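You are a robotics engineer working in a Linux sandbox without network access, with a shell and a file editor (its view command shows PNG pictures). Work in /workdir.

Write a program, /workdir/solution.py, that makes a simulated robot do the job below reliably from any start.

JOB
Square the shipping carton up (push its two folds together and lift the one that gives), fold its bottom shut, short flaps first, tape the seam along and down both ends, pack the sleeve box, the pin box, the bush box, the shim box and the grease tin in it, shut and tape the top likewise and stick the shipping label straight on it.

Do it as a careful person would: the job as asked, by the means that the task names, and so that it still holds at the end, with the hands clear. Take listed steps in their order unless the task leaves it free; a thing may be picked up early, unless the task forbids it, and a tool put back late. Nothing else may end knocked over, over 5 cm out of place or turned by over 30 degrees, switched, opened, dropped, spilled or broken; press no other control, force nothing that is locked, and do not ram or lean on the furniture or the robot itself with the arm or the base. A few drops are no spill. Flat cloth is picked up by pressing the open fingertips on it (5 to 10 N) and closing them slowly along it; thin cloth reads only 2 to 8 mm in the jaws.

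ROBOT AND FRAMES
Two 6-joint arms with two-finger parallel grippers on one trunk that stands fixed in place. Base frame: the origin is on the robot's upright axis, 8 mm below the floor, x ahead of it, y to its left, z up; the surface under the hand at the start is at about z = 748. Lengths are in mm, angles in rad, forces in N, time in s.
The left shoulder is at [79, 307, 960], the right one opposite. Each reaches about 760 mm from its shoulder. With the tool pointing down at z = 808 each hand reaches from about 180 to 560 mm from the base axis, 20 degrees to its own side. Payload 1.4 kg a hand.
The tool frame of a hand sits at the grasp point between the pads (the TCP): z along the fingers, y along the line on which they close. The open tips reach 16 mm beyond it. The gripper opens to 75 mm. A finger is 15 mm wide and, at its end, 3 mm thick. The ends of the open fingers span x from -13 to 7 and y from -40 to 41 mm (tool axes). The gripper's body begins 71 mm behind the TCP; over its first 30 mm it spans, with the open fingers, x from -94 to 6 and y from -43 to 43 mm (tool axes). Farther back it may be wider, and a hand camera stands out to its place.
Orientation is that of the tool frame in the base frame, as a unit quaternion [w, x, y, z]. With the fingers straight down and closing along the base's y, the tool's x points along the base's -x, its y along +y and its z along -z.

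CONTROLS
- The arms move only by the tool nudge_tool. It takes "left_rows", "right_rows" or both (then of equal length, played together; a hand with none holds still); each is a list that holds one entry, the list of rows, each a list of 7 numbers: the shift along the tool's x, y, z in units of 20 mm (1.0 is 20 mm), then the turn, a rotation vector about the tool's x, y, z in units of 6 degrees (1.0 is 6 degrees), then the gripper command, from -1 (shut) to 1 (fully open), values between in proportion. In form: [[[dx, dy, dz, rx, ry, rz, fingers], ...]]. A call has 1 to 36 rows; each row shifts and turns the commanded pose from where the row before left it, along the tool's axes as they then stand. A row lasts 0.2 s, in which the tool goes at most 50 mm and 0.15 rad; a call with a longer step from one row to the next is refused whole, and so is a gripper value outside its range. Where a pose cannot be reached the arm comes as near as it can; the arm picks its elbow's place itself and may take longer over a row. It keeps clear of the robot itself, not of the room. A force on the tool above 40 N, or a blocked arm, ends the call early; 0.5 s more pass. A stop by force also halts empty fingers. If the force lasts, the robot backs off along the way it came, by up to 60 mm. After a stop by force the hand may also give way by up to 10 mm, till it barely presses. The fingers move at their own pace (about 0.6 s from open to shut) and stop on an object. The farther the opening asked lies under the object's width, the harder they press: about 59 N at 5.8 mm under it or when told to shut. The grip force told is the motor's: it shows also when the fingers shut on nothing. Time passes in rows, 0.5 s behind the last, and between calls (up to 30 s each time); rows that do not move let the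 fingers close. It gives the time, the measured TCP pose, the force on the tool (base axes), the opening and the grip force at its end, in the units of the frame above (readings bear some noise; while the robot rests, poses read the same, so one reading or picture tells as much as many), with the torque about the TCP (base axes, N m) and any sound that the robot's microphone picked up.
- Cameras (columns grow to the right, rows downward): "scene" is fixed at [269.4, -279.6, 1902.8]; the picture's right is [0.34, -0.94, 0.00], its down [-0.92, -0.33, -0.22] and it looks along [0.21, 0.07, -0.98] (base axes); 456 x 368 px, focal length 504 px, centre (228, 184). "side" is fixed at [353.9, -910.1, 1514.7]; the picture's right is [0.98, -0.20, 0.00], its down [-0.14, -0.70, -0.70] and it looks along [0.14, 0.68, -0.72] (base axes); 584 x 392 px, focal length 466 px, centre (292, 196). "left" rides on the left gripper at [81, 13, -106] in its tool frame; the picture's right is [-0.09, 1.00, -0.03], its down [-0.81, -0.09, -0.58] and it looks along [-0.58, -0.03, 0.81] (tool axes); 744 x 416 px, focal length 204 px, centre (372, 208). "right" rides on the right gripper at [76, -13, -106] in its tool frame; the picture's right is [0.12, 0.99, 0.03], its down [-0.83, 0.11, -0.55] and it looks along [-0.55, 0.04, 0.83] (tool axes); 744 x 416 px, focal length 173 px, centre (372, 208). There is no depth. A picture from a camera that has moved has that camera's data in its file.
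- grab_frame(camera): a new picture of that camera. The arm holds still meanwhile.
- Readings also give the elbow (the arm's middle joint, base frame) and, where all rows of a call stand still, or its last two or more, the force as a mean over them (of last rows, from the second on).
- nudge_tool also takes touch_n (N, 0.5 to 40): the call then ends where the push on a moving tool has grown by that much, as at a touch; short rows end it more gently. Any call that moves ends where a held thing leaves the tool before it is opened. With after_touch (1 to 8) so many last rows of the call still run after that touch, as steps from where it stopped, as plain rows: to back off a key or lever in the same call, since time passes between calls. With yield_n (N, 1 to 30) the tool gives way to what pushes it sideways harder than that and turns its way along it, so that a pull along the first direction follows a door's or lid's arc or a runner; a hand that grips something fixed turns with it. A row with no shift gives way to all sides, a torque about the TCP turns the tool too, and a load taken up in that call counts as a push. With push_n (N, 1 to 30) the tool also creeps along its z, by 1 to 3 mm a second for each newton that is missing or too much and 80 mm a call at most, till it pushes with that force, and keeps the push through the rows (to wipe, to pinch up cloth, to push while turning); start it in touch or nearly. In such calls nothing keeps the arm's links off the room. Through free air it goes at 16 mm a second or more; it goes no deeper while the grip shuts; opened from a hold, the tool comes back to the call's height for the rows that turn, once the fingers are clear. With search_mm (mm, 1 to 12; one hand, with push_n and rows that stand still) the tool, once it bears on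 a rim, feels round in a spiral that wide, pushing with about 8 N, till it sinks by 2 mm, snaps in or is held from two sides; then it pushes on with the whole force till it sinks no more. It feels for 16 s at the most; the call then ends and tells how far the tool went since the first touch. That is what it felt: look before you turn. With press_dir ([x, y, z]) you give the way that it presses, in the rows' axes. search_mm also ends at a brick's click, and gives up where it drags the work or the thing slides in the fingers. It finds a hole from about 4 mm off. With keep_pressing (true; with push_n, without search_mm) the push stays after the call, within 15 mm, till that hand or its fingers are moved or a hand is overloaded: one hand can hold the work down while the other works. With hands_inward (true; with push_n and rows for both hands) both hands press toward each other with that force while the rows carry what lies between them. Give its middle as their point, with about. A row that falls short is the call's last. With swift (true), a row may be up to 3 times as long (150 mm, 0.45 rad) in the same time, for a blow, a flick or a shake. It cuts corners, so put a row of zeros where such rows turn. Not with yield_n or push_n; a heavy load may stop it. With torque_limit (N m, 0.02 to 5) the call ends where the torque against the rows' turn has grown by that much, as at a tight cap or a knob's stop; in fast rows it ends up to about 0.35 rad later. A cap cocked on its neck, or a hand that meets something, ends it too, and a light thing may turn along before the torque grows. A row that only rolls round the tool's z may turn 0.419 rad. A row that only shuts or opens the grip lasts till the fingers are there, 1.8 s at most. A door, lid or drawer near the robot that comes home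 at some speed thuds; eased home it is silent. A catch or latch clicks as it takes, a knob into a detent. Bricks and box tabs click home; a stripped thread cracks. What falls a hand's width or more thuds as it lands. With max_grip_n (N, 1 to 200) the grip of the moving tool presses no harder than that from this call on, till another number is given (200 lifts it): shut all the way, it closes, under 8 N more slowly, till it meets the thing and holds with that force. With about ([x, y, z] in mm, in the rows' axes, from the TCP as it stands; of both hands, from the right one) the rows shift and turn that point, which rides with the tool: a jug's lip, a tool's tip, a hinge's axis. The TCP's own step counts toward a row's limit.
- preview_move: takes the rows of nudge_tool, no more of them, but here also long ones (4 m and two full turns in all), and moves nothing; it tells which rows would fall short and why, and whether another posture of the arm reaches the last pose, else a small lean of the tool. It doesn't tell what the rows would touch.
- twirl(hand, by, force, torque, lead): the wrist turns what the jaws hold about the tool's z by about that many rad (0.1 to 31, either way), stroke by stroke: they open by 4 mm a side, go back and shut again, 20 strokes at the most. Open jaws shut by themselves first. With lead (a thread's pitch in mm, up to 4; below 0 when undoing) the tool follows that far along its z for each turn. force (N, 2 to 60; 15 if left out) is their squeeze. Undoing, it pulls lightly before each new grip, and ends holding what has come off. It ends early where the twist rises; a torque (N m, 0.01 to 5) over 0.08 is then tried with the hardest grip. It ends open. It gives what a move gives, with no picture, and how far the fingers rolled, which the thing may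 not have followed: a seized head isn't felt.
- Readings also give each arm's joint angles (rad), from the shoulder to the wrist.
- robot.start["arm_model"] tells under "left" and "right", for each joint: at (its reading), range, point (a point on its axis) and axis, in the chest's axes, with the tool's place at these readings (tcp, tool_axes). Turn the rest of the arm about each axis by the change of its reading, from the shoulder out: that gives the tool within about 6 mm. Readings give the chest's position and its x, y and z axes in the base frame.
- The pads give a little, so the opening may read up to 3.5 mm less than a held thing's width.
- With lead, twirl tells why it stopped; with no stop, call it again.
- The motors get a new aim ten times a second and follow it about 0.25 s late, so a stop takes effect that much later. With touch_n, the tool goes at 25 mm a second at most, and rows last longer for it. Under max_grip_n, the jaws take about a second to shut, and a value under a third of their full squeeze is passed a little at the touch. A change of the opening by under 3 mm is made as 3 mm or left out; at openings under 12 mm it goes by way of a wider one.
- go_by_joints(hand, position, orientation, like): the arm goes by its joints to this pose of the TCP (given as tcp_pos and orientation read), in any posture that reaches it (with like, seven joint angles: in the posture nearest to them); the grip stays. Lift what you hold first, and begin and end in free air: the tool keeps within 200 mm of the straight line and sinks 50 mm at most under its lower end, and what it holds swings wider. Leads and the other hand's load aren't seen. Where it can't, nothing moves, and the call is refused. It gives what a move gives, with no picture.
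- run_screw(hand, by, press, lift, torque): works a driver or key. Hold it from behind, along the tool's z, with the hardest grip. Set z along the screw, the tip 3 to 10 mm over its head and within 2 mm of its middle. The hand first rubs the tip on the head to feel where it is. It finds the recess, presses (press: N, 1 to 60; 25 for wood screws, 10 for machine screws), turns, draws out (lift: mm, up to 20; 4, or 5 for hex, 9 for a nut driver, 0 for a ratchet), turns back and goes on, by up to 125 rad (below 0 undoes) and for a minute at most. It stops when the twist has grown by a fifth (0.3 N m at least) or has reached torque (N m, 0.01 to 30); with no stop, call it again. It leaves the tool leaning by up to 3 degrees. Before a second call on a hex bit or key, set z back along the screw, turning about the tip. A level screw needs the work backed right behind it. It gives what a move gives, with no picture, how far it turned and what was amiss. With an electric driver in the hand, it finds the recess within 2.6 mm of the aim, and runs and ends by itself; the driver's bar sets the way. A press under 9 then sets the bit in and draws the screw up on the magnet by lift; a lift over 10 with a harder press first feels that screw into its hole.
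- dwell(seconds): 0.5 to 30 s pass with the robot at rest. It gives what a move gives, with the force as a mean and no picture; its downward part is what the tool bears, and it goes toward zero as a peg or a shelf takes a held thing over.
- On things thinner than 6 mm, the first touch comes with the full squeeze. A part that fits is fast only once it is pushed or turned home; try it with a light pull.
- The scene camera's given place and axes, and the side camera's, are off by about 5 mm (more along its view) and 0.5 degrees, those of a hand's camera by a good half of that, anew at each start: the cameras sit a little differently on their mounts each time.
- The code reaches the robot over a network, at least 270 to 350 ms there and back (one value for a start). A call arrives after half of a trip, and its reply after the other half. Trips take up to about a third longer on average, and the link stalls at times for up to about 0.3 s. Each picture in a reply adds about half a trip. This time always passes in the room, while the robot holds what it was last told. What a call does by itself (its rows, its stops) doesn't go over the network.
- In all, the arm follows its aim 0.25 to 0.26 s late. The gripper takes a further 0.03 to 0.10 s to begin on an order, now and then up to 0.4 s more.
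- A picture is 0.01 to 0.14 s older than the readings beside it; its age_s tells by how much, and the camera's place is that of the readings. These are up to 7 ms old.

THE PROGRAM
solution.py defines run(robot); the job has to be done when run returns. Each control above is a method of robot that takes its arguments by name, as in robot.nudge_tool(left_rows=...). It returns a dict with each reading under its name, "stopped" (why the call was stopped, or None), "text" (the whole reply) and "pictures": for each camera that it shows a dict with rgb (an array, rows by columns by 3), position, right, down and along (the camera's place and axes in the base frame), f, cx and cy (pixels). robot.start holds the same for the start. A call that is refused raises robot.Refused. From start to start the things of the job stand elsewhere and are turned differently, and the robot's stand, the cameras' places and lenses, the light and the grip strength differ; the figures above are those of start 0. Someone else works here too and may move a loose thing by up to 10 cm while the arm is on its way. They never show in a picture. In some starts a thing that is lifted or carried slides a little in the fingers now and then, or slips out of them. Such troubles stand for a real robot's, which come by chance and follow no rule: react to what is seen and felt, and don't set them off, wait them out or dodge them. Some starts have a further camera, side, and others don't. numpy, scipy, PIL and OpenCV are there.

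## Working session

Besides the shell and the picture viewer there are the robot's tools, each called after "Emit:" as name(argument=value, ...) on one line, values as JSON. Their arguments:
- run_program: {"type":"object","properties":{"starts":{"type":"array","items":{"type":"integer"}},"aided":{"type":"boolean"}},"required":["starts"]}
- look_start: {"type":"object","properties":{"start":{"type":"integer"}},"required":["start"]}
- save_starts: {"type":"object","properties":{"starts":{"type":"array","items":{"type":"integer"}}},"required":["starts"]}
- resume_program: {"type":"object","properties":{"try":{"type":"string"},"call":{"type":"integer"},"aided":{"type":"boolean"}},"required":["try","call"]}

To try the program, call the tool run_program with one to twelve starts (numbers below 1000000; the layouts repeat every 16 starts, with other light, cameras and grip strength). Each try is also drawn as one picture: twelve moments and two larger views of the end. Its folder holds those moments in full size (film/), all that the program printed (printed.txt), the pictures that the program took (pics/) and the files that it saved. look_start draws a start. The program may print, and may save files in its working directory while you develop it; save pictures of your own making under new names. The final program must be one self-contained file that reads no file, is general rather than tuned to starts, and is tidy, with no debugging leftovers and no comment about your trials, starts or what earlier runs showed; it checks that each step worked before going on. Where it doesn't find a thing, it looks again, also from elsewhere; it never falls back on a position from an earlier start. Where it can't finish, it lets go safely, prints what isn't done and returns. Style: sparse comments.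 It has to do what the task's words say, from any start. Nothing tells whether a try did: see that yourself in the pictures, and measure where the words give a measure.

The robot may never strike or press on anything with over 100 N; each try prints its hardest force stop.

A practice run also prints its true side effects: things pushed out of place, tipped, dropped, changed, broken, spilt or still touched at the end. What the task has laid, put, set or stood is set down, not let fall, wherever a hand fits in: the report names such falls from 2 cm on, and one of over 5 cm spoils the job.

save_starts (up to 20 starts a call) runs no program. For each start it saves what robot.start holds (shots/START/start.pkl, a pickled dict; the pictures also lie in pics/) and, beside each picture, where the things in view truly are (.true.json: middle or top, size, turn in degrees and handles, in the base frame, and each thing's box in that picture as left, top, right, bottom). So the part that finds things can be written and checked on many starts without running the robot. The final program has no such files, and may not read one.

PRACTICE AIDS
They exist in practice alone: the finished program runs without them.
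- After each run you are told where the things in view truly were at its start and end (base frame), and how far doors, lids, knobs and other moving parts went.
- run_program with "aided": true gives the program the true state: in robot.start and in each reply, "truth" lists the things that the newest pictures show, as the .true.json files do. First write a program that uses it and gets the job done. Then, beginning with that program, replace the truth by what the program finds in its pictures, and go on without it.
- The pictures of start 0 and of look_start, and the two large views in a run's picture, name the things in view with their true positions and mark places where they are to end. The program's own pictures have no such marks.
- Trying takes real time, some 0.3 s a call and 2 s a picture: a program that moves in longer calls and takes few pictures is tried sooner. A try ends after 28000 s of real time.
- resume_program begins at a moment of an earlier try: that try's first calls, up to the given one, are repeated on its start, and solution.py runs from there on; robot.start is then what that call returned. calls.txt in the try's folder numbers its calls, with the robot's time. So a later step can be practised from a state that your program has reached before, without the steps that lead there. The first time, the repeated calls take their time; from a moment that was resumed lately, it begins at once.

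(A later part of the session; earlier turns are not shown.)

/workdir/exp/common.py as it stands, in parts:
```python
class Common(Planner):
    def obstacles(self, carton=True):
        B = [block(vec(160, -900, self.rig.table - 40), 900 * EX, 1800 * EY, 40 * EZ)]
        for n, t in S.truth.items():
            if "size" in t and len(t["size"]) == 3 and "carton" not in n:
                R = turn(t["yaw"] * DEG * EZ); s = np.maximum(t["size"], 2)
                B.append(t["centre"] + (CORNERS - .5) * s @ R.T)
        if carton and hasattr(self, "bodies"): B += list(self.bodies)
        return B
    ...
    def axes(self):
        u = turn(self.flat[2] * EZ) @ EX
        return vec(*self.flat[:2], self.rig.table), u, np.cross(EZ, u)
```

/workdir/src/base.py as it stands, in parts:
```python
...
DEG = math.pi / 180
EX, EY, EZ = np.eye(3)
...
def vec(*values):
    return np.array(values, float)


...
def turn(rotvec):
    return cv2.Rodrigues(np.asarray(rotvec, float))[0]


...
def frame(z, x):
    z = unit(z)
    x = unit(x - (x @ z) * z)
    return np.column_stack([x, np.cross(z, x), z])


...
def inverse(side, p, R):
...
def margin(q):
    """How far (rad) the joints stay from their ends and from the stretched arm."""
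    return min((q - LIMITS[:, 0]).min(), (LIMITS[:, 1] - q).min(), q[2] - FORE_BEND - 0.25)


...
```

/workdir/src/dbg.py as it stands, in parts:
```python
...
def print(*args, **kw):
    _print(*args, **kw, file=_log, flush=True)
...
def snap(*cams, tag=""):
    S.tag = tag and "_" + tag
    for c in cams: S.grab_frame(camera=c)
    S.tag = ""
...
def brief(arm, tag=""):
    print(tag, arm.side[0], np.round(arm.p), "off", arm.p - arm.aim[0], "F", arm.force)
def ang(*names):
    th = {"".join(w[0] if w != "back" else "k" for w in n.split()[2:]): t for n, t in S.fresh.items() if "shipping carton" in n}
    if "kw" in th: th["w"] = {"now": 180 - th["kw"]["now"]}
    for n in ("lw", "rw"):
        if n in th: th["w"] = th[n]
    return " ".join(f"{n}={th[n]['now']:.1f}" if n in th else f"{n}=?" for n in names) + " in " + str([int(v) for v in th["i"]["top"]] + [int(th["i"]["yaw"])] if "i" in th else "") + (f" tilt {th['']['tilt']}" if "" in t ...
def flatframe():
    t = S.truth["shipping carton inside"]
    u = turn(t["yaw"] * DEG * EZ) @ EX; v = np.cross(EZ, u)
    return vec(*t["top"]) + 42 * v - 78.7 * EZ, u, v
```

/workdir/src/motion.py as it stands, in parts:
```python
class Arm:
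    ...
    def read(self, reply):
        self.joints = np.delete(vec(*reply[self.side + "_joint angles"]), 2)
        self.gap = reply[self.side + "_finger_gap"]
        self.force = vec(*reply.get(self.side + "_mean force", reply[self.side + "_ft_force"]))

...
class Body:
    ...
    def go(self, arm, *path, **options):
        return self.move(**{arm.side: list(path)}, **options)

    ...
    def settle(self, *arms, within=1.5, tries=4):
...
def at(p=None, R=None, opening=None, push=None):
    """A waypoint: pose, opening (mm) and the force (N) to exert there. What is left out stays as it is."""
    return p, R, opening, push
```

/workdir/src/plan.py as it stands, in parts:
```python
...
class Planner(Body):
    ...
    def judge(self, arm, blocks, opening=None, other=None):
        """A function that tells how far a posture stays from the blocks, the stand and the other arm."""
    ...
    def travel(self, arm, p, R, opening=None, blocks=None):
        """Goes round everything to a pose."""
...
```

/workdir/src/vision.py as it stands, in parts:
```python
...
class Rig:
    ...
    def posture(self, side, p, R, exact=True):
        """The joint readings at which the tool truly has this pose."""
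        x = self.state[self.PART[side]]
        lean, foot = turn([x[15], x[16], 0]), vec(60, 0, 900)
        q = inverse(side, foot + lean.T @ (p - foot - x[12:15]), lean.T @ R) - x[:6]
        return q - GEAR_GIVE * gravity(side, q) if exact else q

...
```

```bash
cd /workdir && cat src/dbg.py exp/common.py exp/e5.py build.py dry.py lg mont.py
```

```text
import pickle, os, time, base64, zlib, traceback
np.set_printoptions(precision=1, suppress=True, linewidth=200)
_print = print
_log = open("log.txt", "w")
def print(*args, **kw):
    _print(*args, **kw, file=_log, flush=True)
class Spy:
    def __init__(s, robot):
        s.r, s.start, s.Refused, s.n, s.truth, s.pics, s.tag = robot, robot.start, robot.Refused, 0, {}, 0, ""
        s.note(robot.start)
    def note(s, reply):
        s.fresh = {t["name"]: t for t in reply.get("truth", [])}
        s.truth.update(s.fresh)
    def __getattr__(s, name):
        def call(**kw):
            s.n += 1
            reply = getattr(s.r, name)(**kw)
            s.note(reply)
            if reply.get("stopped"): print("STOP", s.n, reply["stopped"][:110])
            if "out of reach" in reply.get("text", "") and name == "nudge_tool": print("SHORT", s.n, reply["text"].split("arm can:")[1].split("\n")[0][:110])
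            if name != "grab_frame":
                open("text.txt", "a").write(f"{s.n} " + " | ".join(l for l in reply.get("text", "").split("\n") if not l.startswith(("left_", "right_", "chest"))) + " LAG " + str([np.round(1000 * (a.command - np.delete(reply[k + "_joint angles"], 2))).astype(int).tolist() for k, a in J.arms.items() if k + "_joint angles" in reply]) + "\n")
            if name == "grab_frame":
                os.makedirs("d", exist_ok=True)
                pickle.dump(dict(pictures={kw["camera"]: reply["pictures"][kw["camera"]]}, truth=list(s.fresh.values()), rig=vars(J.rig)), open(f"d/{s.n:04d}_{kw['camera']}{s.tag}.pkl", "wb"))
            return reply
        return call
def snap(*cams, tag=""):
    S.tag = tag and "_" + tag
    for c in cams: S.grab_frame(camera=c)
    S.tag = ""
def _pack(o, memo):
    if isinstance(o, Spy): return ("__spy__",)
    if type(o).__name__ in globals() and type(o) is globals()[type(o).__name__] and hasattr(o, "__dict__"):
        if id(o) not in memo:
            memo[id(o)] = d = {"__cls__": type(o).__name__}
            d.update({k: _pack(v, memo) for k, v in vars(o).items()})
        return memo[id(o)]
    if isinstance(o, dict): return {k: _pack(v, memo) for k, v in o.items() if k not in ("pictures", "truth")}
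    if isinstance(o, (list, tuple)): return type(o)(_pack(v, memo) for v in o)
    return o
def _unpack(o, memo):
    if isinstance(o, tuple) and len(o) == 1 and isinstance(o[0], str) and o[0] == "__spy__": return S
    if isinstance(o, dict) and "__cls__" in o:
        if id(o) not in memo:
            memo[id(o)] = x = object.__new__(globals()[o["__cls__"]])
            vars(x).update({k: _unpack(v, memo) for k, v in o.items() if k != "__cls__"})
        return memo[id(o)]
    if isinstance(o, dict): return {k: _unpack(v, memo) for k, v in o.items()}
    if isinstance(o, (list, tuple)): return type(o)(_unpack(v, memo) for v in o)
    return o
def mark(name):
    pickle.dump((S.n, S.truth, _pack(J, {})), open(f"mark_{name}.pkl", "wb"))
    print(f"== {name} call {S.n} t {J.last['time_s']:.0f}")
RESUME = None
def run(robot):
    global S, J
    S = Spy(robot)
    names = list(STEPS)
    if RESUME:
        S.n, old, d = pickle.loads(zlib.decompress(base64.b64decode(RESUME[1])))
        S.truth = {**old, **S.truth}
        d["__cls__"] = "Job"
        J = _unpack(d, {})
        names = names[names.index(RESUME[0]) + 1:] if RESUME[0] in names else names
    else:
        J = Job(S)
    try:
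        for name in names:
            getattr(J, name)(); mark(name)
    except Exception:
        print(traceback.format_exc()[-900:])
def down(heading, tilt=0.0, roll=0.0, lean=0.0):
    return turn(heading * DEG * EZ) @ turn(lean * DEG * EX) @ turn((180 - tilt) * DEG * EY) @ turn(roll * DEG * EZ)
def brief(arm, tag=""):
    print(tag, arm.side[0], np.round(arm.p), "off", arm.p - arm.aim[0], "F", arm.force)
def ang(*names):
    th = {"".join(w[0] if w != "back" else "k" for w in n.split()[2:]): t for n, t in S.fresh.items() if "shipping carton" in n}
    if "kw" in th: th["w"] = {"now": 180 - th["kw"]["now"]}
    for n in ("lw", "rw"):
        if n in th: th["w"] = th[n]
    return " ".join(f"{n}={th[n]['now']:.1f}" if n in th else f"{n}=?" for n in names) + " in " + str([int(v) for v in th["i"]["top"]] + [int(th["i"]["yaw"])] if "i" in th else "") + (f" tilt {th['']['tilt']}" if "" in th else "")
def flatframe():
    t = S.truth["shipping carton inside"]
    u = turn(t["yaw"] * DEG * EZ) @ EX; v = np.cross(EZ, u)
    return vec(*t["top"]) + 42 * v - 78.7 * EZ, u, v
class Common(Planner):
    def obstacles(self, carton=True):
        B = [block(vec(160, -900, self.rig.table - 40), 900 * EX, 1800 * EY, 40 * EZ)]
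        for n, t in S.truth.items():
            if "size" in t and len(t["size"]) == 3 and "carton" not in n:
                R = turn(t["yaw"] * DEG * EZ); s = np.maximum(t["size"], 2)
                B.append(t["centre"] + (CORNERS - .5) * s @ R.T)
        if carton and hasattr(self, "bodies"): B += list(self.bodies)
        return B
    def calibrate(self):
        c, u, v = flatframe()
        rig = self.rig
        rng = np.random.default_rng(3)
        views = []
        ring = np.array([c + x * u + y * v for x in np.linspace(-110, 260, 9) for y in np.linspace(-123, 123, 6) if abs(x - 75) > 180 or abs(y) > 120])
        park = {o: (vec(200, -SIGN[o] * 560, 980), down(-SIGN[o] * 60, 10), 0) for o in SIGN}
        self.swing(**park); views.append(self.view("scene"))
        for s in SIGN:
            w = View(rig, s, self.robot.start["pictures"][s])
            poses = []; cl = self.judge(self.arms[s], self.obstacles())
            while len(poses) < 150:
                p = vec(rng.uniform(230, 680), rng.uniform(-520, 300), c[2] + rng.uniform(120, 260))
                hd = math.degrees(math.atan2(p[1] + 300 * SIGN[s], p[0] - 60))
                R = turn(hd * DEG * EZ) @ turn((180 - rng.uniform(-35, 70)) * DEG * EY) @ turn(rng.uniform(-60, 60) * DEG * EX) @ turn(rng.uniform(-115, 115) * DEG * EZ)
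                if margin(inverse(s, p, R)) < 0.08: continue
                w.p, w.R = p + R @ rig.mount[s][0], R @ rig.mount[s][1]
                if w.p[2] < c[2] + 150 or w.p[0] < 170: continue
                px = w.project(ring)
                ok = w.shows(px) & ~((np.abs(px[:, 0] - 372) < np.minimum(110, px[:, 1] - 190)))
                if ok.mean() > 0.7 and np.linalg.norm(w.p - ring.mean(0)) < 400 and (p - c) @ v < 120 and cl(inverse(s, p, R)) > 40: poses.append(inverse(s, p, R))
            Q = np.array(poses); pick = [0]
            while len(pick) < 11: pick.append(np.min([np.linalg.norm((Q - Q[i]) * (3, 1.5, 1, 1, 1, .6), axis=1) for i in pick], 0).argmax())
            while pick:
                q = self.arms[s].wanted
                i = min(pick, key=lambda i: np.abs(Q[i] - q).sum()); pick.remove(i)
                self.travel(self.arms[s], *rig.tool(s, Q[i]), blocks=[b + 35 * EZ for b in self.obstacles()]); views.append(self.view(s))
            self.travel(self.arms[s], *park[s])
        self.flat, doubt, seen = fit(rig, views, flat_carton, [c[0], c[1], math.atan2(u[1], u[0])], [2, 2, .005], card_rim, (30, 25, 20, 12, 8, 5, 3, 2.5, 2.5), True)
        self.bodies = flat_carton(self.flat) + rig.table * EZ
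        print(len(views), c, self.flat, doubt, seen, rig.table)
        if hasattr(fit, "debug"): print("slack", fit.debug[0][44:].reshape(-1, 6).std(0) * [1, 1, 1, 1e3, 1e3, 1e3])
    def axes(self):
        u = turn(self.flat[2] * EZ) @ EX
        return vec(*self.flat[:2], self.rig.table), u, np.cross(EZ, u)
class Job(Common):
    def slot(self):
        c, u, v = self.axes(); L, Rt = self.left, self.right
        Rl = down(0, 28, 0, -21); Rr = down(0, 25, 0, 25)
        pl = c + 41.5 * u - 90 * v + 3.7 * EZ - Rl @ vec(7, 17.5, 15.5)
        pr = c + 265 * u - 35 * v - Rr @ vec(6, 0, 15.5)
        self.travel(L, pl + 30 * EZ, Rl, 32); self.go(L, at(pl + 14 * EZ - 2.5 * u), speed=40); self.settle(L, within=1)
        self.go(L, at(pl), at(push=-3 * EZ), speed=20); brief(L)
        for d in (3, -3, 6, -6):
            if L.p[2] < pl[2] + 3: break
            self.go(L, at(pl + d * u, push=-3 * EZ + np.sign(d) * 2 * u), rest=2); brief(L, d)
        self.go(L, at(L.p, push=-10 * EZ)); snap("left")
        self.travel(Rt, pr + 10 * u + 30 * EZ, Rr, 0)
        self.go(Rt, at(pr + 10 * u), at(pr, push=-6 * u), speed=30)
        for up in (5, 10, 15, 22, 30):
            self.go(Rt, at(pr + up * EZ), speed=20, rest=2); brief(Rt, ang("w", "kbf", "lbf", "fbf"))
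        brief(L); snap("left", "right", "side")
STEPS = ["calibrate", "slot"]
#!/usr/bin/env python3
"""build.py exp/X.py [RUN[:start] MARK]: dev solution.py; with RUN MARK embeds the state after that step."""
import sys,glob,base64,zlib,pickle,os
lib=[f for f in ('base','vision','motion','plan','things','job') if os.path.exists(f'/workdir/src/{f}.py')]
parts=[open(f'/workdir/src/{f}.py').read().strip('\n') for f in lib]
if sys.argv[1]!='final': parts+=[open('/workdir/src/dbg.py').read(),open('/workdir/exp/common.py').read(),open(sys.argv[1]).read()]
if len(sys.argv)>2:
    run,*st=sys.argv[2].split(':');d=glob.glob('/workdir/runs/%03d_*%s'%(int(run),'start'+st[0] if st else ''))[0]
    raw=open(f'{d}/mark_{sys.argv[3]}.pkl','rb').read()
    parts.append(f'RESUME = ({sys.argv[3]!r}, {base64.b64encode(zlib.compress(raw))!r})')
    print('resume try',os.path.basename(d),'call',pickle.loads(raw)[0])
open('/workdir/solution.py','w').write('\n\n\n'.join(parts)+'\n')
compile(open('/workdir/solution.py').read(),'solution.py','exec')
#!/usr/bin/env python3
"""dry.py START: runs solution.py on an ideal kinematic robot, reports poses out of reach."""
import sys,os,pickle,json,glob,traceback
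os.makedirs('/tmp/dry',exist_ok=True);os.chdir('/tmp/dry')
G={};exec(compile(open('/workdir/solution.py').read(),'/workdir/solution.py','exec'),G);np=G['np']
class Fake:
    class Refused(Exception): pass
    def __init__(s,i):
        s.start=pickle.load(open(f'/workdir/shots/{i}/start.pkl','rb'))
        s.start['truth']=[] if G['RESUME'] else list({t['name']:t for f in glob.glob(f'/workdir/shots/{i}/pics/*.true.json') for t in json.load(open(f))['things']}.values())
        s.r=dict(s.start);s.seen=set();s.n=0
    def nudge_tool(s,**k):
        s.r=dict(s.r);s.n+=1
        for side,arm in G['J'].arms.items():
            s.r.update({side+'_finger_gap':arm.opening,side+'_joint angles':list(np.insert(arm.wanted,2,0))})
            for row in k.get(side+'_rows',[[]])[0]:
                assert np.linalg.norm(row[:3])*20<=50 and np.linalg.norm(row[3:6])*6*np.pi/180<=.15,row
                n=len(k[side+'_rows'][0])
        s.r['time_s']+=.9+.2*n
        return s.r
    def dwell(s,seconds): return s.r
    def grab_frame(s,camera): return {'pictures':{camera:s.start['pictures'][camera]},'truth':s.start['truth']}
f=Fake(sys.argv[1]);step=G['Arm'].step
def check(arm,*a):
    o=step(arm,*a);m=G['margin'](arm.wanted)
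    if m<0:
        ln=tuple(f'{x.name}:{x.line[:50]}' for x in traceback.extract_stack() if x.filename.endswith('solution.py') and x.name not in('run','play','move','go','<listcomp>'))
        if ln not in f.seen: print('REACH',arm.side,round(m,2),a[0].round(),np.array2string(arm.wanted,precision=2),*ln[-2:])
        f.seen.add(ln)
    return o
G['Arm'].step=check;G['fit']=lambda rig,views,shape,guess,*a,**k:(np.array(guess,float),np.zeros(len(guess)),.8)
G['run'](f);print('dry',f.n,'calls',round(f.r['time_s']),'s');t=open('log.txt').read()
if 'Error' in t or 'Failure' in t: print(t[-900:])
#!/bin/bash
d=$(ls -d /workdir/runs/* | sort -t/ -k4 -n | tail -1); [ -n "$1" ] && d=$(ls -d /workdir/runs/$(printf %03d $1)_*); cat $d/log.txt
#!/usr/bin/env python3
"""mont.py RUN pattern [cols] [scale] [x0 y0 x1 y1]: montage of saved pictures -> v/m.png"""
import sys,glob,pickle,cv2,numpy as np,os,re
run=sys.argv[1]
os.system('rm -f '+os.environ.get('OUT','/workdir/v/m.png'))
run=sorted(glob.glob('/workdir/runs/*'),key=lambda s:int(os.path.basename(s).split('_')[0]))[-1] if run=='last' else glob.glob('/workdir/runs/%03d_*%s'%(int(run.split(':')[0]),'start'+run.split(':')[1] if ':' in run else ''))[0]
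fs=[f for f in sorted(glob.glob(run+'/d/*.pkl')) if re.search(sys.argv[2],os.path.basename(f))]
cols=int(sys.argv[3]) if len(sys.argv)>3 else 2
sc=float(sys.argv[4]) if len(sys.argv)>4 else 1
ims=[]
for f in fs:
    r=pickle.load(open(f,'rb'));cam,p=next(iter(r['pictures'].items()));im=p['rgb']
    if len(sys.argv)>5:
        x0,y0,x1,y1=map(int,sys.argv[5:9]);im=im[y0:y1,x0:x1]
    if cam in('left','right') and os.environ.get('FLIP','1')=='1': im=im[::-1,::-1]
    im=cv2.resize(np.ascontiguousarray(im[:,:,::-1]),None,fx=sc,fy=sc,interpolation=cv2.INTER_CUBIC if sc>1 else cv2.INTER_AREA)
    g=float(os.environ.get('GAMMA',1))
    if g!=1: im=(255*(im/255)**g).astype(np.uint8)
    cv2.putText(im,os.path.basename(f)[:-4],(3,12),0,0.45,(0,255,255),1)
    ims.append(im)
h=max(i.shape[0] for i in ims);w=max(i.shape[1] for i in ims)
ims=[np.pad(i,((0,h-i.shape[0]),(0,w-i.shape[1]),(0,0))) for i in ims]
while len(ims)%cols: ims.append(np.zeros_like(ims[0]))
cv2.imwrite(os.environ.get('OUT','/workdir/v/m.png'),np.vstack([np.hstack(ims[i:i+cols]) for i in range(0,len(ims),cols)]))
print(run,len(fs))
```

```bash
cd /workdir && ls start0/pics && python3 -c "
import json
d=json.load(open('shots/0/pics/000_scene.true.json'))
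print({k:v for k,v in d.items() if k!='things'})
for t in d['things']: print(t)
"; ls runs; ls runs/025*; cat runs/025*/text.txt | tail -12
```

```text
000_left.json
000_left.png
000_right.json
000_right.png
000_scene.json
000_scene.png
000_side.json
000_side.png
{'time_s': 0.0}
{'name': 'sleeve box', 'centre': [539.0, -131.0, 762.0], 'size': [86.0, 52.0, 28.0], 'yaw': 173.0, 'tilt': 0, 'foot_top_z': [748.0, 776.0], 'box': [190, 144, 226, 187]}
{'name': 'shipping carton inside', 'top': [496.0, -296.0, 826.0], 'size': [208.0, 138.0], 'yaw': -112.0}
{'name': 'pin box', 'centre': [407.0, 14.0, 762.0], 'size': [86.0, 44.0, 28.0], 'yaw': -2.0, 'tilt': 0, 'foot_top_z': [748.0, 776.0], 'box': [112, 176, 147, 218]}
{'name': 'bush box', 'centre': [411.0, 147.0, 764.0], 'size': [66.0, 52.0, 32.0], 'yaw': 132.0, 'tilt': 0, 'foot_top_z': [748.0, 780.0], 'box': [59, 160, 96, 193]}
{'name': 'shim box', 'centre': [615.0, 108.0, 761.0], 'size': [60.0, 44.0, 26.0], 'yaw': -66.0, 'tilt': 0, 'foot_top_z': [748.0, 774.0], 'box': [113, 93, 140, 116]}
{'name': 'grease tin', 'centre': [473.0, -54.0, 762.0], 'size': [52.0, 52.0, 28.0], 'yaw': -70.0, 'tilt': 0, 'foot_top_z': [748.0, 776.0], 'box': [155, 168, 179, 192]}
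{'name': 'shipping label', 'centre': [618.0, -21.0, 823.0], 'size': [76.0, 114.0, 0.0], 'yaw': -89.0, 'tilt': 0, 'foot_top_z': [822.0, 823.0], 'box': [149, 85, 198, 139]}
{'name': 'shipping carton front bottom flap', 'centre': [455.0, -280.0, 749.0], 'handles': [[441.0, -236.0, 749.0]], 'moves': 'turns', 'axis': [0.37, 0.93, 0.0], 'pivot': [491.0, -294.0, 749.0], 'now': 0.0, 'shut_open': [90.0, 0.0], 'box': [250, 219, 281, 264]}
{'name': 'shipping carton left bottom flap', 'centre': [472.0, -249.0, 756.0], 'handles': [[435.0, -260.0, 757.0]], 'moves': 'turns', 'axis': [-0.37, -0.93, 0.03], 'pivot': [507.0, -263.0, 756.0], 'now': 0.0, 'shut_open': [90.0, 0.0], 'box': [232, 178, 280, 236]}
{'name': 'shipping carton back bottom flap', 'centre': [400.0, -419.0, 758.0], 'handles': [[359.0, -441.0, 758.0]], 'moves': 'turns', 'axis': [-0.37, -0.93, 0.0], 'pivot': [435.0, -433.0, 758.0], 'now': 0.0, 'shut_open': [90.0, 0.0], 'box': [262, 221, 354, 309]}
{'name': 'shipping carton right bottom flap', 'centre': [391.0, -453.0, 752.0], 'handles': [[372.0, -420.0, 751.0]], 'moves': 'turns', 'axis': [0.37, 0.93, -0.03], 'pivot': [426.0, -467.0, 752.0], 'now': -0.0, 'shut_open': [90.0, 0.0]}
{'name': 'shipping carton left wall', 'centre': [549.0, -279.0, 756.0], 'moves': 'turns', 'axis': [-0.93, 0.37, 0.0], 'pivot': [521.0, -349.0, 757.0], 'now': 2.0, 'shut_open': [90.0, 0.0], 'box': [232, 149, 305, 218]}
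{'name': 'shipping carton back wall', 'centre': [480.0, -451.0, 758.0], 'moves': 'turns', 'axis': [-0.93, 0.37, 0.0], 'pivot': [440.0, -553.0, 757.0], 'now': 178.0, 'shut_open': [90.0, 0.0], 'box': [280, 188, 382, 284]}
{'name': 'shipping carton right wall', 'centre': [467.0, -484.0, 752.0], 'moves': 'turns', 'axis': [-0.93, 0.37, 0.0], 'pivot': [495.0, -414.0, 751.0], 'now': 2.0, 'shut_open': [90.0, 0.0]}
{'name': 'shipping carton left top flap', 'centre': [625.0, -310.0, 756.0], 'handles': [[653.0, -321.0, 756.0]], 'moves': 'turns', 'axis': [0.37, 0.93, -0.03], 'pivot': [590.0, -295.0, 756.0], 'now': 0.0, 'shut_open': [90.0, 0.0], 'box': [258, 128, 325, 189]}
{'name': 'shipping carton front top flap', 'centre': [616.0, -344.0, 749.0], 'handles': [[643.0, -355.0, 749.0]], 'moves': 'turns', 'axis': [-0.37, -0.93, 0.0], 'pivot': [580.0, -330.0, 749.0], 'now': 0.0, 'shut_open': [90.0, 0.0], 'box': [279, 127, 327, 189]}
002_start6
003_start6
004_start6
005_start1
006_start7
007_start5
008_start7
009_start5
010_start6
011_start6
012_start13
013_start6
014_start4
014_start8
015_start4
015_start7
015_start8
016_start7
017_start7
018_start7
019_start8
020_start7
021_start7
022_start7
023_start7
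024_start7
025_start7
calls.txt
d
film
film.png
log.txt
mark_slot.pkl
pics
printed.txt
solution.py
text.txt
52 time_s: 125.9 | left joints allow a turn about the tool's z of: [3.316, -0.873] LAG [[-5, 25, -8, -9, 12, -5], [-3, -21, 18, -13, -10, -14]]
53 time_s: 127.2 | left joints allow a turn about the tool's z of: [3.316, -0.873] LAG [[-5, 25, -8, -7, 12, -5], [-3, -21, 18, -13, -10, -14]]
54 time_s: 128.4 | left joints allow a turn about the tool's z of: [3.316, -0.873] LAG [[-5, 25, -9, -6, 12, -5], [-3, -21, 18, -13, -10, -14]]
55 time_s: 130.4 | left joints allow a turn about the tool's z of: [3.316, -0.873] LAG [[3, 42, 10, 15, 7, -2], [-3, -21, 18, -13, -10, -14]]
56 time_s: 131.7 | left joints allow a turn about the tool's z of: [2.793, -0.873] LAG [[2, 97, 39, 86, 0, -5], [-3, -21, 18, -13, -10, -14]]
58 time_s: 135.4 | right joints allow a turn about the tool's z of: [2.618, -1.571] LAG [[2, 97, 37, 88, 0, -5], [3, 20, 1, -3, -2, -2]]
59 time_s: 137.7 | right joints allow a turn about the tool's z of: [2.618, -1.571] LAG [[2, 97, 37, 88, -2, -5], [30, -7, 26, 52, -55, 33]]
60 time_s: 139.3 | right joints allow a turn about the tool's z of: [2.618, -1.571] LAG [[2, 97, 37, 88, -2, -5], [27, -19, 17, 91, -59, 26]]
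61 time_s: 140.9 | right joints allow a turn about the tool's z of: [2.618, -1.571] LAG [[2, 97, 37, 88, -2, -5], [25, -31, 8, 103, -66, 24]]
62 time_s: 142.6 | right joints allow a turn about the tool's z of: [2.618, -1.571] LAG [[1, 97, 37, 88, -3, -5], [22, -44, 5, 115, -72, 26]]
63 time_s: 144.2 | right joints allow a turn about the tool's z of: [2.618, -1.571] LAG [[1, 97, 39, 85, -5, -5], [3, -21, 10, 9, -19, 11]]
64 time_s: 146.1 | right joints allow a turn about the tool's z of: [2.618, -1.571] LAG [[1, 97, 39, 85, -5, -5], [3, -20, -1, 6, -15, 9]]
```

View /workdir/start0/pics/000_side.png

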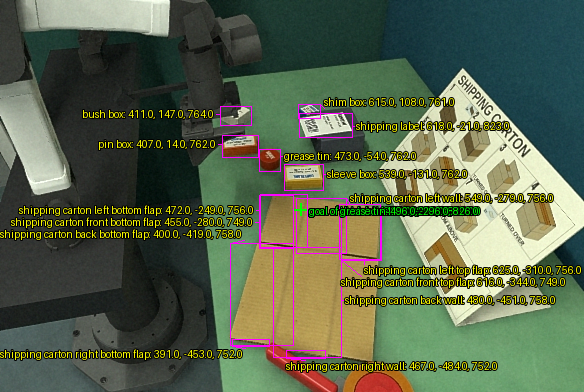

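```bash
cd /workdir && cat > exp/e6.py <<'E'
class Job(Common):
    def hold(self):
        c, u, v = self.axes(); L, Rt = self.left, self.right
        a = 35 * DEG
        Rl = frame(math.sin(a) * v - math.cos(a) * EZ, u)
        s = -np.sign(Rl[2, 1])
        tip = Rl @ vec(2, s * 40.5, 15.5)
        pl = c + 10 * u - 121 * v + 3.7 * EZ - tip
        self.travel(L, pl + 25 * EZ - 10 * v, Rl, 75); self.go(L, at(pl + 3 * EZ - 10 * v), speed=40); self.settle(L, within=1); brief(L)
        self.go(L, at(pl + 3 * EZ + 3 * v), speed=20, rest=1); brief(L, ang("w"))
        self.go(L, at(pl + 3 * v), at(push=-10 * EZ), speed=20, rest=1); brief(L, ang("w")); snap("left")
    def scoop(self):
        c, u, v = self.axes(); L, Rt = self.left, self.right
        a = 55 * DEG
        Rr = frame(-math.sin(a) * u - math.cos(a) * EZ, -v)
        s = -np.sign(Rr[2, 1])
        pr = c + 258 * u + 25 * v + 0.5 * EZ - Rr @ vec(2, s * 40.5, 15.5)
        print("clear", self.judge(Rt, self.obstacles(False)[1:], 75)(self.rig.posture("right", pr + 12 * u, Rr)))
        self.travel(Rt, pr + 14 * u + 30 * EZ, Rr, 75)
        self.go(Rt, at(pr + 14 * u), speed=30); self.settle(Rt, within=1)
        self.go(Rt, at(pr - 4 * u, push=-3 * u), speed=30); snap("right")
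        for up in (5, 10, 15, 22, 30, 40):
            self.go(Rt, at(pr - (4 + up * up / 300) * u + up * EZ), speed=20, rest=2); brief(Rt, ang("w", "kbf", "lbf", "fbf"))
        brief(L); snap("left", "right", "side")
STEPS = ["calibrate", "hold", "scoop"]
E
./build.py exp/e6.py 20 calibrate && ./dry.py 7; cat /tmp/dry/log.txt | grep clear
```

```text
resume try 020_start7 call 48
dry 0 calls 0 s
Traceback (most recent call last):
  File "/workdir/solution.py", line 714, in run
    getattr(J, name)(); mark(name)
    ~~~~~~~~~~~~~~~~^^
  File "/workdir/solution.py", line 789, in hold
    self.travel(L, pl + 25 * EZ - 10 * v, Rl, 75); self.go(L, at(pl + 3 * EZ - 10 * v), speed=40); self.settle(L, within=1); brief(L)
    ~~~~~~~~~~~^^^^^^^^^^^^^^^^^^^^^^^^^^^^^^^^^^
  File "/workdir/solution.py", line 638, in travel
    raise Failure(f"the {arm.side} arm does not reach {p.round()}")
Failure: the left arm does not reach [ 314. -181.  798.]
```

```bash
cd /workdir && cat > /tmp/t.py <<'E'
exec(open('/workdir/src/base.py').read())
np.set_printoptions(precision=2,suppress=True)
u=vec(0,-1,0);v=EX
for sx in (1,-1):
  for hd in (0,-20,-40):
    for y in (-130,-180):
      a=35*DEG;R=turn(hd*DEG*EZ)@frame(math.sin(a)*v-math.cos(a)*EZ,sx*u)
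      q=inverse('left',vec(320,y,785),R);print(sx,hd,y,q,round(margin(q),2))
E
python3 /tmp/t.py
```

```text
1 0 -130 [1.17 0.77 1.72 0.39 2.13 2.66] -0.6
1 0 -180 [1.21 0.92 1.42 0.56 2.14 2.71] -0.65
1 -20 -130 [1.09 0.69 1.9  0.08 1.97 2.21] -0.16
1 -20 -180 [1.14 0.82 1.64 0.22 1.99 2.26] -0.21
1 -40 -130 [ 1.    0.67  1.96 -0.08  1.74  1.82] 0.24
1 -40 -180 [1.06 0.79 1.72 0.05 1.78 1.87] 0.19
-1 0 -130 [ 1.24  1.07  1.13  0.72  2.14 -0.4 ] 0.64
-1 0 -180 [ 1.27  1.44  0.37  1.12  2.15 -0.37] -0.12
-1 -20 -130 [ 1.23  0.89  1.51  0.33  2.03 -0.79] 1.02
-1 -20 -180 [ 1.26  1.07  1.14  0.53  2.04 -0.76] 0.65
-1 -40 -130 [ 1.2   0.77  1.76  0.06  1.85 -1.15] 0.91
-1 -40 -180 [ 1.23  0.91  1.47  0.22  1.87 -1.12] 0.94
```

```bash
cd /workdir && sed -i 's/Rl = frame(math.sin(a) \* v - math.cos(a) \* EZ, u)/Rl = turn(-15 * DEG * EZ) @ frame(math.sin(a) * v - math.cos(a) * EZ, -u)/; s/pl = c + 10 \* u - 121/pl = c + 0 * u - 122/' exp/e6.py && ./build.py exp/e6.py 20 calibrate && ./dry.py 7; cat /tmp/dry/log.txt | grep clear
```

```text
resume try 020_start7 call 48
dry 4 calls 12 s
 l [ 312. -181.  776.] off [0. 0. 0.] F [-0.5  0.3 -1.2]
w=? in  l [ 325. -181.  776.] off [0. 0. 0.] F [-0.5  0.3 -1.2]
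w=? in  l [ 325. -181.  773.] off [0. 0. 0.] F [-0.5  0.3 -1.2]
== hold call 53 t 12
clear -29.42918566079379
Traceback (most recent call last):
  File "/workdir/solution.py", line 714, in run
    getattr(J, name)(); mark(name)
    ~~~~~~~~~~~~~~~~^^
  File "/workdir/solution.py", line 799, in scoop
    self.travel(Rt, pr + 14 * u + 30 * EZ, Rr, 75)
    ~~~~~~~~~~~^^^^^^^^^^^^^^^^^^^^^^^^^^^^^^^^^^^
  File "/workdir/solution.py", line 638, in travel
    raise Failure(f"the {arm.side} arm does not reach {p.round()}")
Failure: the right arm does not reach [ 452. -432.  806.]


clear -29.42918566079379
```

```bash
cd /workdir && cat >> exp/common.py <<'E'
    def best(self, arm, options, opening=None, blocks=None, show=True):
        cl = self.judge(arm, self.obstacles(False)[1:] if blocks is None else blocks, opening)
        out = []
        for k, (p, R) in enumerate(options):
            q = self.rig.posture(arm.side, p, R)
            out.append((min(margin(q) * 100, cl(q)), k, round(margin(q), 2), round(cl(q))))
        if show: print("best", max(out))
        return options[max(out)[1]]
E
python3 - <<'E'
s=open('/workdir/exp/e6.py').read()
a=s.index("        a = 55 * DEG"); b=s.index("        self.travel(Rt, pr + 14")
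s=s[:a]+'''        options = []
        for a in (45 * DEG, 55 * DEG):
            for w in (-60, -30, 0, 30):
                for hd in (0, -20):
                    Rr = turn(hd * DEG * EZ) @ frame(-math.sin(a) * u - math.cos(a) * EZ, -v)
                    options.append((c + 258 * u + w * v + 0.5 * EZ - Rr @ vec(2, -np.sign(Rr[2, 1]) * 40.5, 15.5), Rr))
        pr, Rr = self.best(Rt, options, 75)
'''+s[b:]
open('/workdir/exp/e6.py','w').write(s)
E
./build.py exp/e6.py 20 calibrate && ./dry.py 7; cat /tmp/dry/log.txt | grep best
```

```text
resume try 020_start7 call 48
dry 4 calls 12 s
 l [ 312. -181.  776.] off [0. 0. 0.] F [-0.5  0.3 -1.2]
w=? in  l [ 325. -181.  776.] off [0. 0. 0.] F [-0.5  0.3 -1.2]
w=? in  l [ 325. -181.  773.] off [0. 0. 0.] F [-0.5  0.3 -1.2]
== hold call 53 t 12
best (np.float64(-20.431518348921273), 6, np.float64(-0.2), -20)
Traceback (most recent call last):
  File "/workdir/solution.py", line 714, in run
    getattr(J, name)(); mark(name)
    ~~~~~~~~~~~~~~~~^^
  File "/workdir/solution.py", line 809, in scoop
    self.travel(Rt, pr + 14 * u + 30 * EZ, Rr, 75)
    ~~~~~~~~~~~^^^^^^^^^^^^^^^^^^^^^^^^^^^^^^^^^^^
  File "/workdir/solution.py", line 638, in travel
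    raise Failure(f"the {arm.side} arm does not reach {p.round()}")
Failure: the right arm does not reach [ 456. -425.  804.]


best (np.float64(-20.431518348921273), 6, np.float64(-0.2), -20)
```

```bash
cd /workdir && sed -i 's/for a in (45 \* DEG, 55 \* DEG)/for a in (40 * DEG, 45 * DEG, 55 * DEG)/; s/for w in (-60, -30, 0, 30)/for w in (-36, 0, 30)/; s/for hd in (0, -20)/for hd in (0, -20, -35)/' exp/e6.py && ./build.py exp/e6.py 20 calibrate && ./dry.py 7 | tail -3; cat /tmp/dry/log.txt | grep best
```

```text
resume try 020_start7 call 48
Failure: the right arm does not reach [ 456. -422.  802.]


best (np.float64(-15.33313319018714), 6, np.float64(0.02), -15)
```

```bash
cd /workdir && ./build.py exp/e6.py && for s in 6 8; do ./dry.py $s | tail -3; cat /tmp/dry/log.txt | grep best; done; python3 - <<'E'
import json,glob,numpy as np,math
for i in range(16):
    T={t['name']:t for f in glob.glob(f'/workdir/shots/{i}/pics/*.true.json') for t in json.load(open(f))['things']}
    t=T.get('shipping carton inside')
    if not t: print(i,'none'); continue
    a=math.radians(t['yaw']);u=np.array([math.cos(a),math.sin(a)]);v=np.array([-u[1],u[0]]);c=np.array(t['top'][:2])+42*v
    print(i,c.round(),t['yaw'],' '.join(f"{n.split()[0][:4] if n!='shipping label' else 'lab'}({x['centre'][0]:.0f},{x['centre'][1]:.0f}"+(f",{x['yaw']:.0f})" if 'gun' in n or 'label' in n else ")") for n,x in sorted(T.items()) if 'carton' not in n and 'centre' in x))
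E
```

```text
dry 38 calls 127 s
best (np.float64(69.05976478720848), 11, np.float64(0.69), 116)
dry 38 calls 130 s
best (np.float64(93.72189343612489), 8, np.float64(0.94), 134)
0 [ 535. -312.] -112.0 bush(411,147) grea(473,-54) pin(407,14) shim(615,108) lab(618,-21,-89) slee(539,-131)
1 [ 388. -196.] -102.0 bush(386,-1) grea(382,96) pin(298,66) shim(313,209) lab(517,45,-87) slee(451,171)
2 [ 452. -118.] -111.0 bush(391,256) grea(460,213) labe(625,90,-94) pin(502,46) shim(544,218) lab(599,92,-94) slee(364,115)
3 [ 474. -289.] -96.0 bush(559,116) grea(493,13) pin(400,45) shim(371,155) lab(621,-55,-68) slee(374,-108)
4 [ 514. -277.] -103.0 bush(423,118) grea(566,-31) pin(578,187) shim(528,56) lab(689,29,-90) slee(499,-81)
5 [347. -76.] -85.0 bush(371,390) grea(262,263) labe(457,138,-79) pin(309,198) shim(406,299) lab(432,133,-79) slee(289,115)
6 [510. -92.] -80.0 bush(390,277) grea(547,291) pin(507,183) shim(563,117) lab(667,138,-92) slee(406,142)
7 [ 420. -171.] -89.0 bush(484,234) grea(305,94) labe(601,123,-85) pin(397,159) shim(304,177) lab(575,121,-85) slee(406,61)
8 [ 529. -103.] -105.0 bush(462,59) grea(654,263) pin(452,152) shim(529,276) lab(732,102,-60) slee(582,61)
9 [ 511. -199.] -76.0 bush(364,198) grea(489,-14) labe(604,47,-74) pin(339,101) shim(470,105) lab(579,40,-74) slee(391,7)
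10 [ 459. -211.] -78.0 bush(375,-12) grea(514,-18) pin(414,221) shim(562,192) lab(599,51,-91) slee(384,128)
11 [ 452. -324.] -99.0 bush(387,83) grea(465,-124) pin(356,-5) shim(513,121) lab(613,-49,-95) slee(344,-115)
12 [ 515. -272.] -108.0 bush(452,43) grea(633,-161) pin(361,77) shim(524,59) lab(605,-46,-94) slee(403,-51)
13 [ 320. -278.] -86.0 bush(305,-85) grea(394,139) pin(274,-9) shim(399,52) lab(522,-1,-99) slee(295,148)
14 [ 549. -136.] -139.0 bush(377,-60) grea(551,60) pin(517,218) red(515,-566,58) shim(374,175) lab(691,65,-81) slee(386,37)
15 [ 508. -172.] -105.0 bush(392,238) grea(413,13) pin(378,89) shim(538,181) lab(561,33,-92) slee(316,-39)
```

Emit:
run_program(starts=[6], aided=true)

```text
start 6: the program ran to its end; ended at 127 s after 55 calls; force stops 0; side effects: order carton front bottom is still touched; picture: runs/026_start6/film.png
truly, at the start (base frame, mm): shipping carton middle [510.0, -92.0, 750.0], turned -80.0 degrees; sleeve box middle [406.0, 142.0, 762.0], turned -83.0 degrees; shipping carton inside top [469.0, -99.0, 826.0], turned -80.0 degrees; pin box middle [507.0, 183.0, 762.0], turned 64.0 degrees; bush box middle [390.0, 277.0, 764.0], turned 160.0 degrees; shim box middle [563.0, 117.0, 761.0], turned 174.0 degrees; grease tin middle [547.0, 291.0, 763.0], turned 33.0 degrees; shipping label middle [667.0, 138.0, 823.0], turned -92.0 degrees; shipping carton left bottom flap middle [423.0, -72.0, 756.0], turned to 0.0 degrees (shut 90.0, open 0.0); shipping carton front bottom flap middle [426.0, -107.0, 750.0], turned to 0.0 degrees (shut 90.0, open 0.0); shipping carton left wall middle [504.0, -57.0, 756.0], turned to 2.0 degrees (shut 90.0, open 0.0); shipping carton back bottom flap middle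 [453.0, -255.0, 759.0], turned to 0.0 degrees (shut 90.0, open 0.0); shipping carton right bottom flap middle [463.0, -289.0, 752.0], turned to -0.0 degrees (shut 90.0, open 0.0); shipping carton back wall middle [538.0, -239.0, 759.0], turned to 178.0 degrees (shut 90.0, open 0.0); shipping carton left top flap middle [585.0, -42.0, 756.0], turned to 0.0 degrees (shut 90.0, open 0.0); shipping carton front top flap middle [595.0, -76.0, 750.0], turned to 0.0 degrees (shut 90.0, open 0.0)
truly, at the end (base frame, mm): sleeve box middle [406.0, 142.0, 762.0], turned -83.0 degrees; shipping carton inside top [475.0, -97.0, 826.0], turned -82.0 degrees; pin box middle [507.0, 183.0, 762.0], turned 64.0 degrees; bush box middle [390.0, 277.0, 764.0], turned 160.0 degrees; shim box middle [563.0, 117.0, 761.0], turned 174.0 degrees; grease tin middle [547.0, 291.0, 763.0], turned 33.0 degrees; shipping label middle [667.0, 138.0, 823.0], turned -92.0 degrees; shipping carton front bottom flap middle [431.0, -103.0, 750.0], turned to -0.0 degrees (shut 90.0, open 0.0); shipping carton left bottom flap middle [430.0, -68.0, 756.0], turned to 0.3 degrees (shut 90.0, open 0.0); shipping carton left wall middle [511.0, -56.0, 756.0], turned to 2.0 degrees (shut 90.0, open 0.0); shipping carton back bottom flap middle [453.0, -252.0, 759.0], turned to 0.0 degrees (shut 90.0, open 0.0); shipping carton back wall middle [538.0, -239.0, 759.0], turned to 178.0 degrees (shut 90.0, open 0.0); shipping carton right bottom flap middle [462.0, -286.0, 752.0], turned to -0.0 degrees (shut 90.0, open 0.0); shipping carton front top flap middle [602.0, -78.0, 750.0], turned to 0.0 degrees (shut 90.0, open 0.0); shipping carton left top flap middle [593.0, -44.0, 756.0], turned to 0.0 degrees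 (shut 90.0, open 0.0); shipping carton right wall middle [543.0, -274.0, 752.0], turned to 2.0 degrees (shut 90.0, open 0.0)
truly, parts that move: shipping carton left bottom flap turns from 90 (shut) to 0 (open) degrees: 0 at the start, 0 to 0.3 on the way, 0.3 at the end; shipping carton front bottom flap turns from 90 (shut) to 0 (open) degrees: 0 at the start, 0 to 0 on the way, -0 at the end; shipping carton left wall turns from 90 (shut) to 0 (open) degrees: 2 at the start, 2 to 2 on the way, 2 at the end; shipping carton back bottom flap turns from 90 (shut) to 0 (open) degrees: 0 at the start, 0 to 0 on the way, 0 at the end; shipping carton right bottom flap turns from 90 (shut) to 0 (open) degrees: -0 at the start, -0 to -0 on the way, -0 at the end; shipping carton back wall turns from 90 (shut) to 0 (open) degrees: 178 at the start, 178 to 178 on the way, 178 at the end; shipping carton left top flap turns from 90 (shut) to 0 (open) degrees: 0 at the start, 0 to 0 on the way, 0 at the end; shipping carton front top flap turns from 90 (shut) to 0 (open) degrees: 0 at the start, 0 to 0 on the way, 0 at the end
```

```bash
cd /workdir && ./lg
```

```text
23 [510.4 -91.7 747.3] [510.  -92.   -1.4] [1.9 1.9 0. ] 0.6709905660377359 749.4237086894542
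slack [1.1 1.  0.6 2.3 2.3 3.7]
== calibrate call 48 t 111
 l [ 403. -119.  791.] off [-0.6  0.2 -0.7] F [ 0.4 -0.5 -1.9]
w=2.0 in [475, -97, 826, -82] tilt 0 l [ 415. -117.  789.] off [-1.7  0.6 -2.8] F [-4.3  6.7  0.4]
w=2.0 in [475, -97, 826, -82] tilt 0 l [ 412. -119.  784.] off [-4.6 -1.4 -5.5] F [ 0.1 -1.6 11.5]
== hold call 55 t 126
best (np.float64(8.247283472841115), 17, np.float64(0.08), 15)
Traceback (most recent call last):
  File "solution.py", line 714, in run
    getattr(J, name)(); mark(name)
    ~~~~~~~~~~~~~~~~^^
  File "solution.py", line 809, in scoop
    self.travel(Rt, pr + 14 * u + 30 * EZ, Rr, 75)
    ~~~~~~~~~~~^^^^^^^^^^^^^^^^^^^^^^^^^^^^^^^^^^^
  File "solution.py", line 638, in travel
    raise Failure(f"the {arm.side} arm does not reach {p.round()}")
<run_path>.Failure: the right arm does not reach [ 597. -339.  820.]
```

```bash
cd /workdir && python3 - <<'E'
import pickle
n,T,d=pickle.load(open('runs/026_start6/mark_hold.pkl','rb'))
for k,t in T.items():
    if 'gun' in k or 'feeder' in k or k=='shipping carton' or 'tape' in k: print(t)
print(list(T))
E
```

```text
{'name': 'shipping carton', 'centre': [516.0, -91.0, 750.0], 'size': [220.0, 96.0, 4.0], 'yaw': -82.0, 'tilt': 0, 'foot_top_z': [748.0, 752.0]}
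{'name': 'red tape gun', 'centre': [538.0, -492.0, 777.0], 'size': [307.0, 125.0, 58.0], 'yaw': -19.0, 'tilt': 0, 'foot_top_z': [748.0, 806.0], 'handles': [[444.0, -478.0, 777.0]]}
{'name': 'label feeder', 'centre': [693.0, 137.0, 785.0], 'size': [120.0, 118.0, 75.0], 'yaw': -92.0, 'tilt': 0, 'foot_top_z': [748.0, 823.0]}
['shipping carton', 'sleeve box', 'shipping carton inside', 'pin box', 'bush box', 'shim box', 'grease tin', 'shipping label', 'shipping carton left bottom flap', 'shipping carton front bottom flap', 'shipping carton left wall', 'shipping carton back bottom flap', 'shipping carton right bottom flap', 'shipping carton back wall', 'shipping carton left top flap', 'shipping carton front top flap', 'red tape gun', 'label feeder', 'shipping carton back top flap', 'shipping carton right wall', 'shipping carton right top flap', 'leaflet']
```

View /workdir/runs/026_start6/film.png

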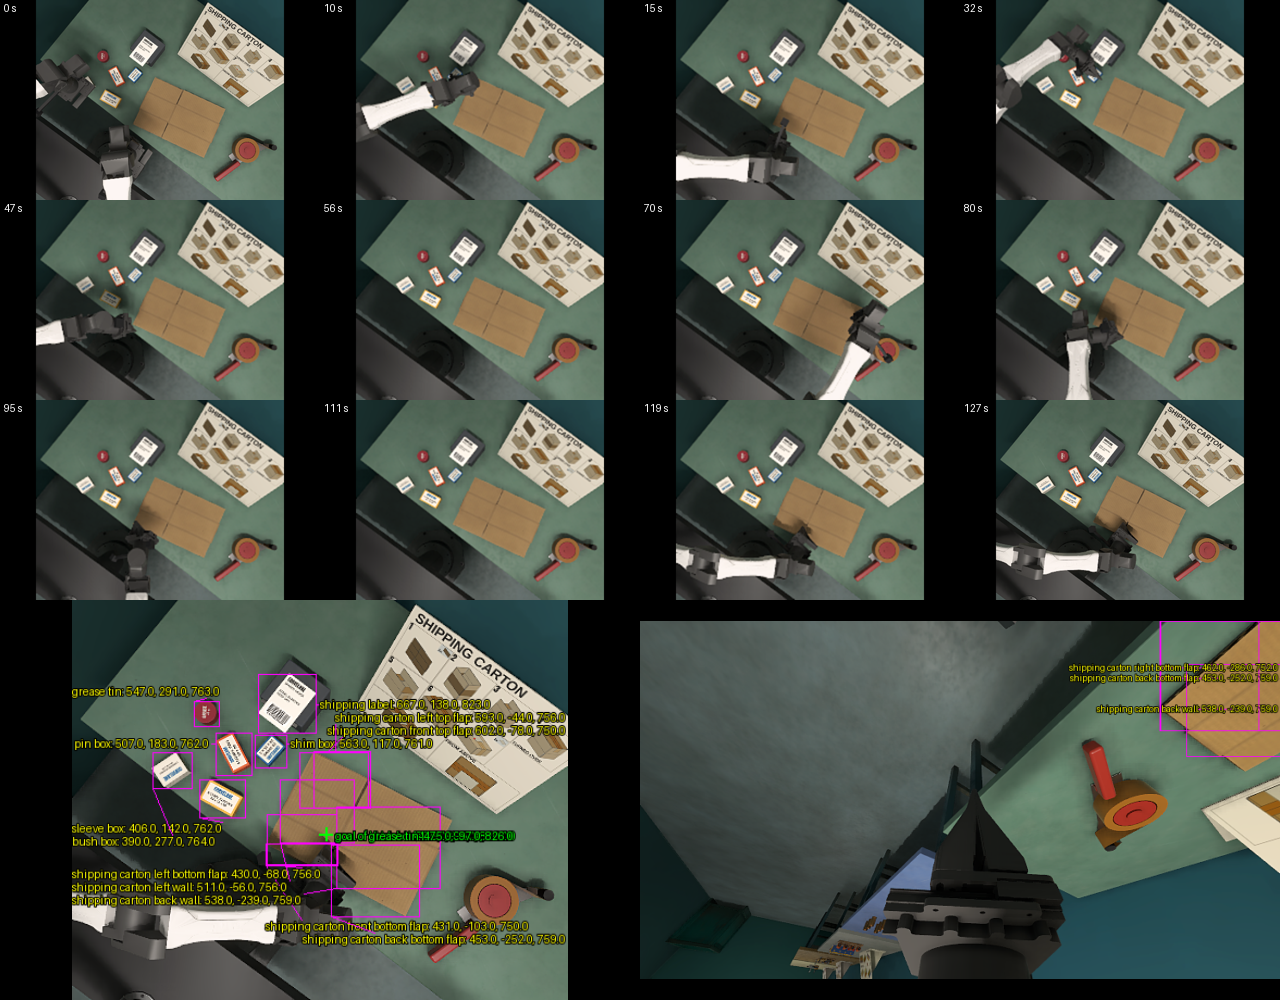

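```bash
cd /workdir && python3 - <<'E'
s=open('/workdir/exp/e6.py').read()
s=s.replace("for w in (-36, 0, 30)","for w in (-36,)").replace("for hd in (0, -20, -35)","for hd in (-20, -35, -45)").replace("(40 * DEG, 45 * DEG, 55 * DEG)","(50 * DEG, 55 * DEG)")
s=s.replace("""    def scoop(self):
        c, u, v = self.axes();""","""    def scoop(self):
        c, u, v = flatframe(); c[2] = self.rig.table;""")
open('/workdir/exp/e6.py','w').write(s)
E
./build.py exp/e6.py 26 hold && ./dry.py 6 | tail -3; cat /tmp/dry/log.txt | grep best
```

```text
resume try 026_start6 call 55
dry 9 calls 19 s
best (np.float64(-15.382833998620448), 0, np.float64(0.35), -15)
```

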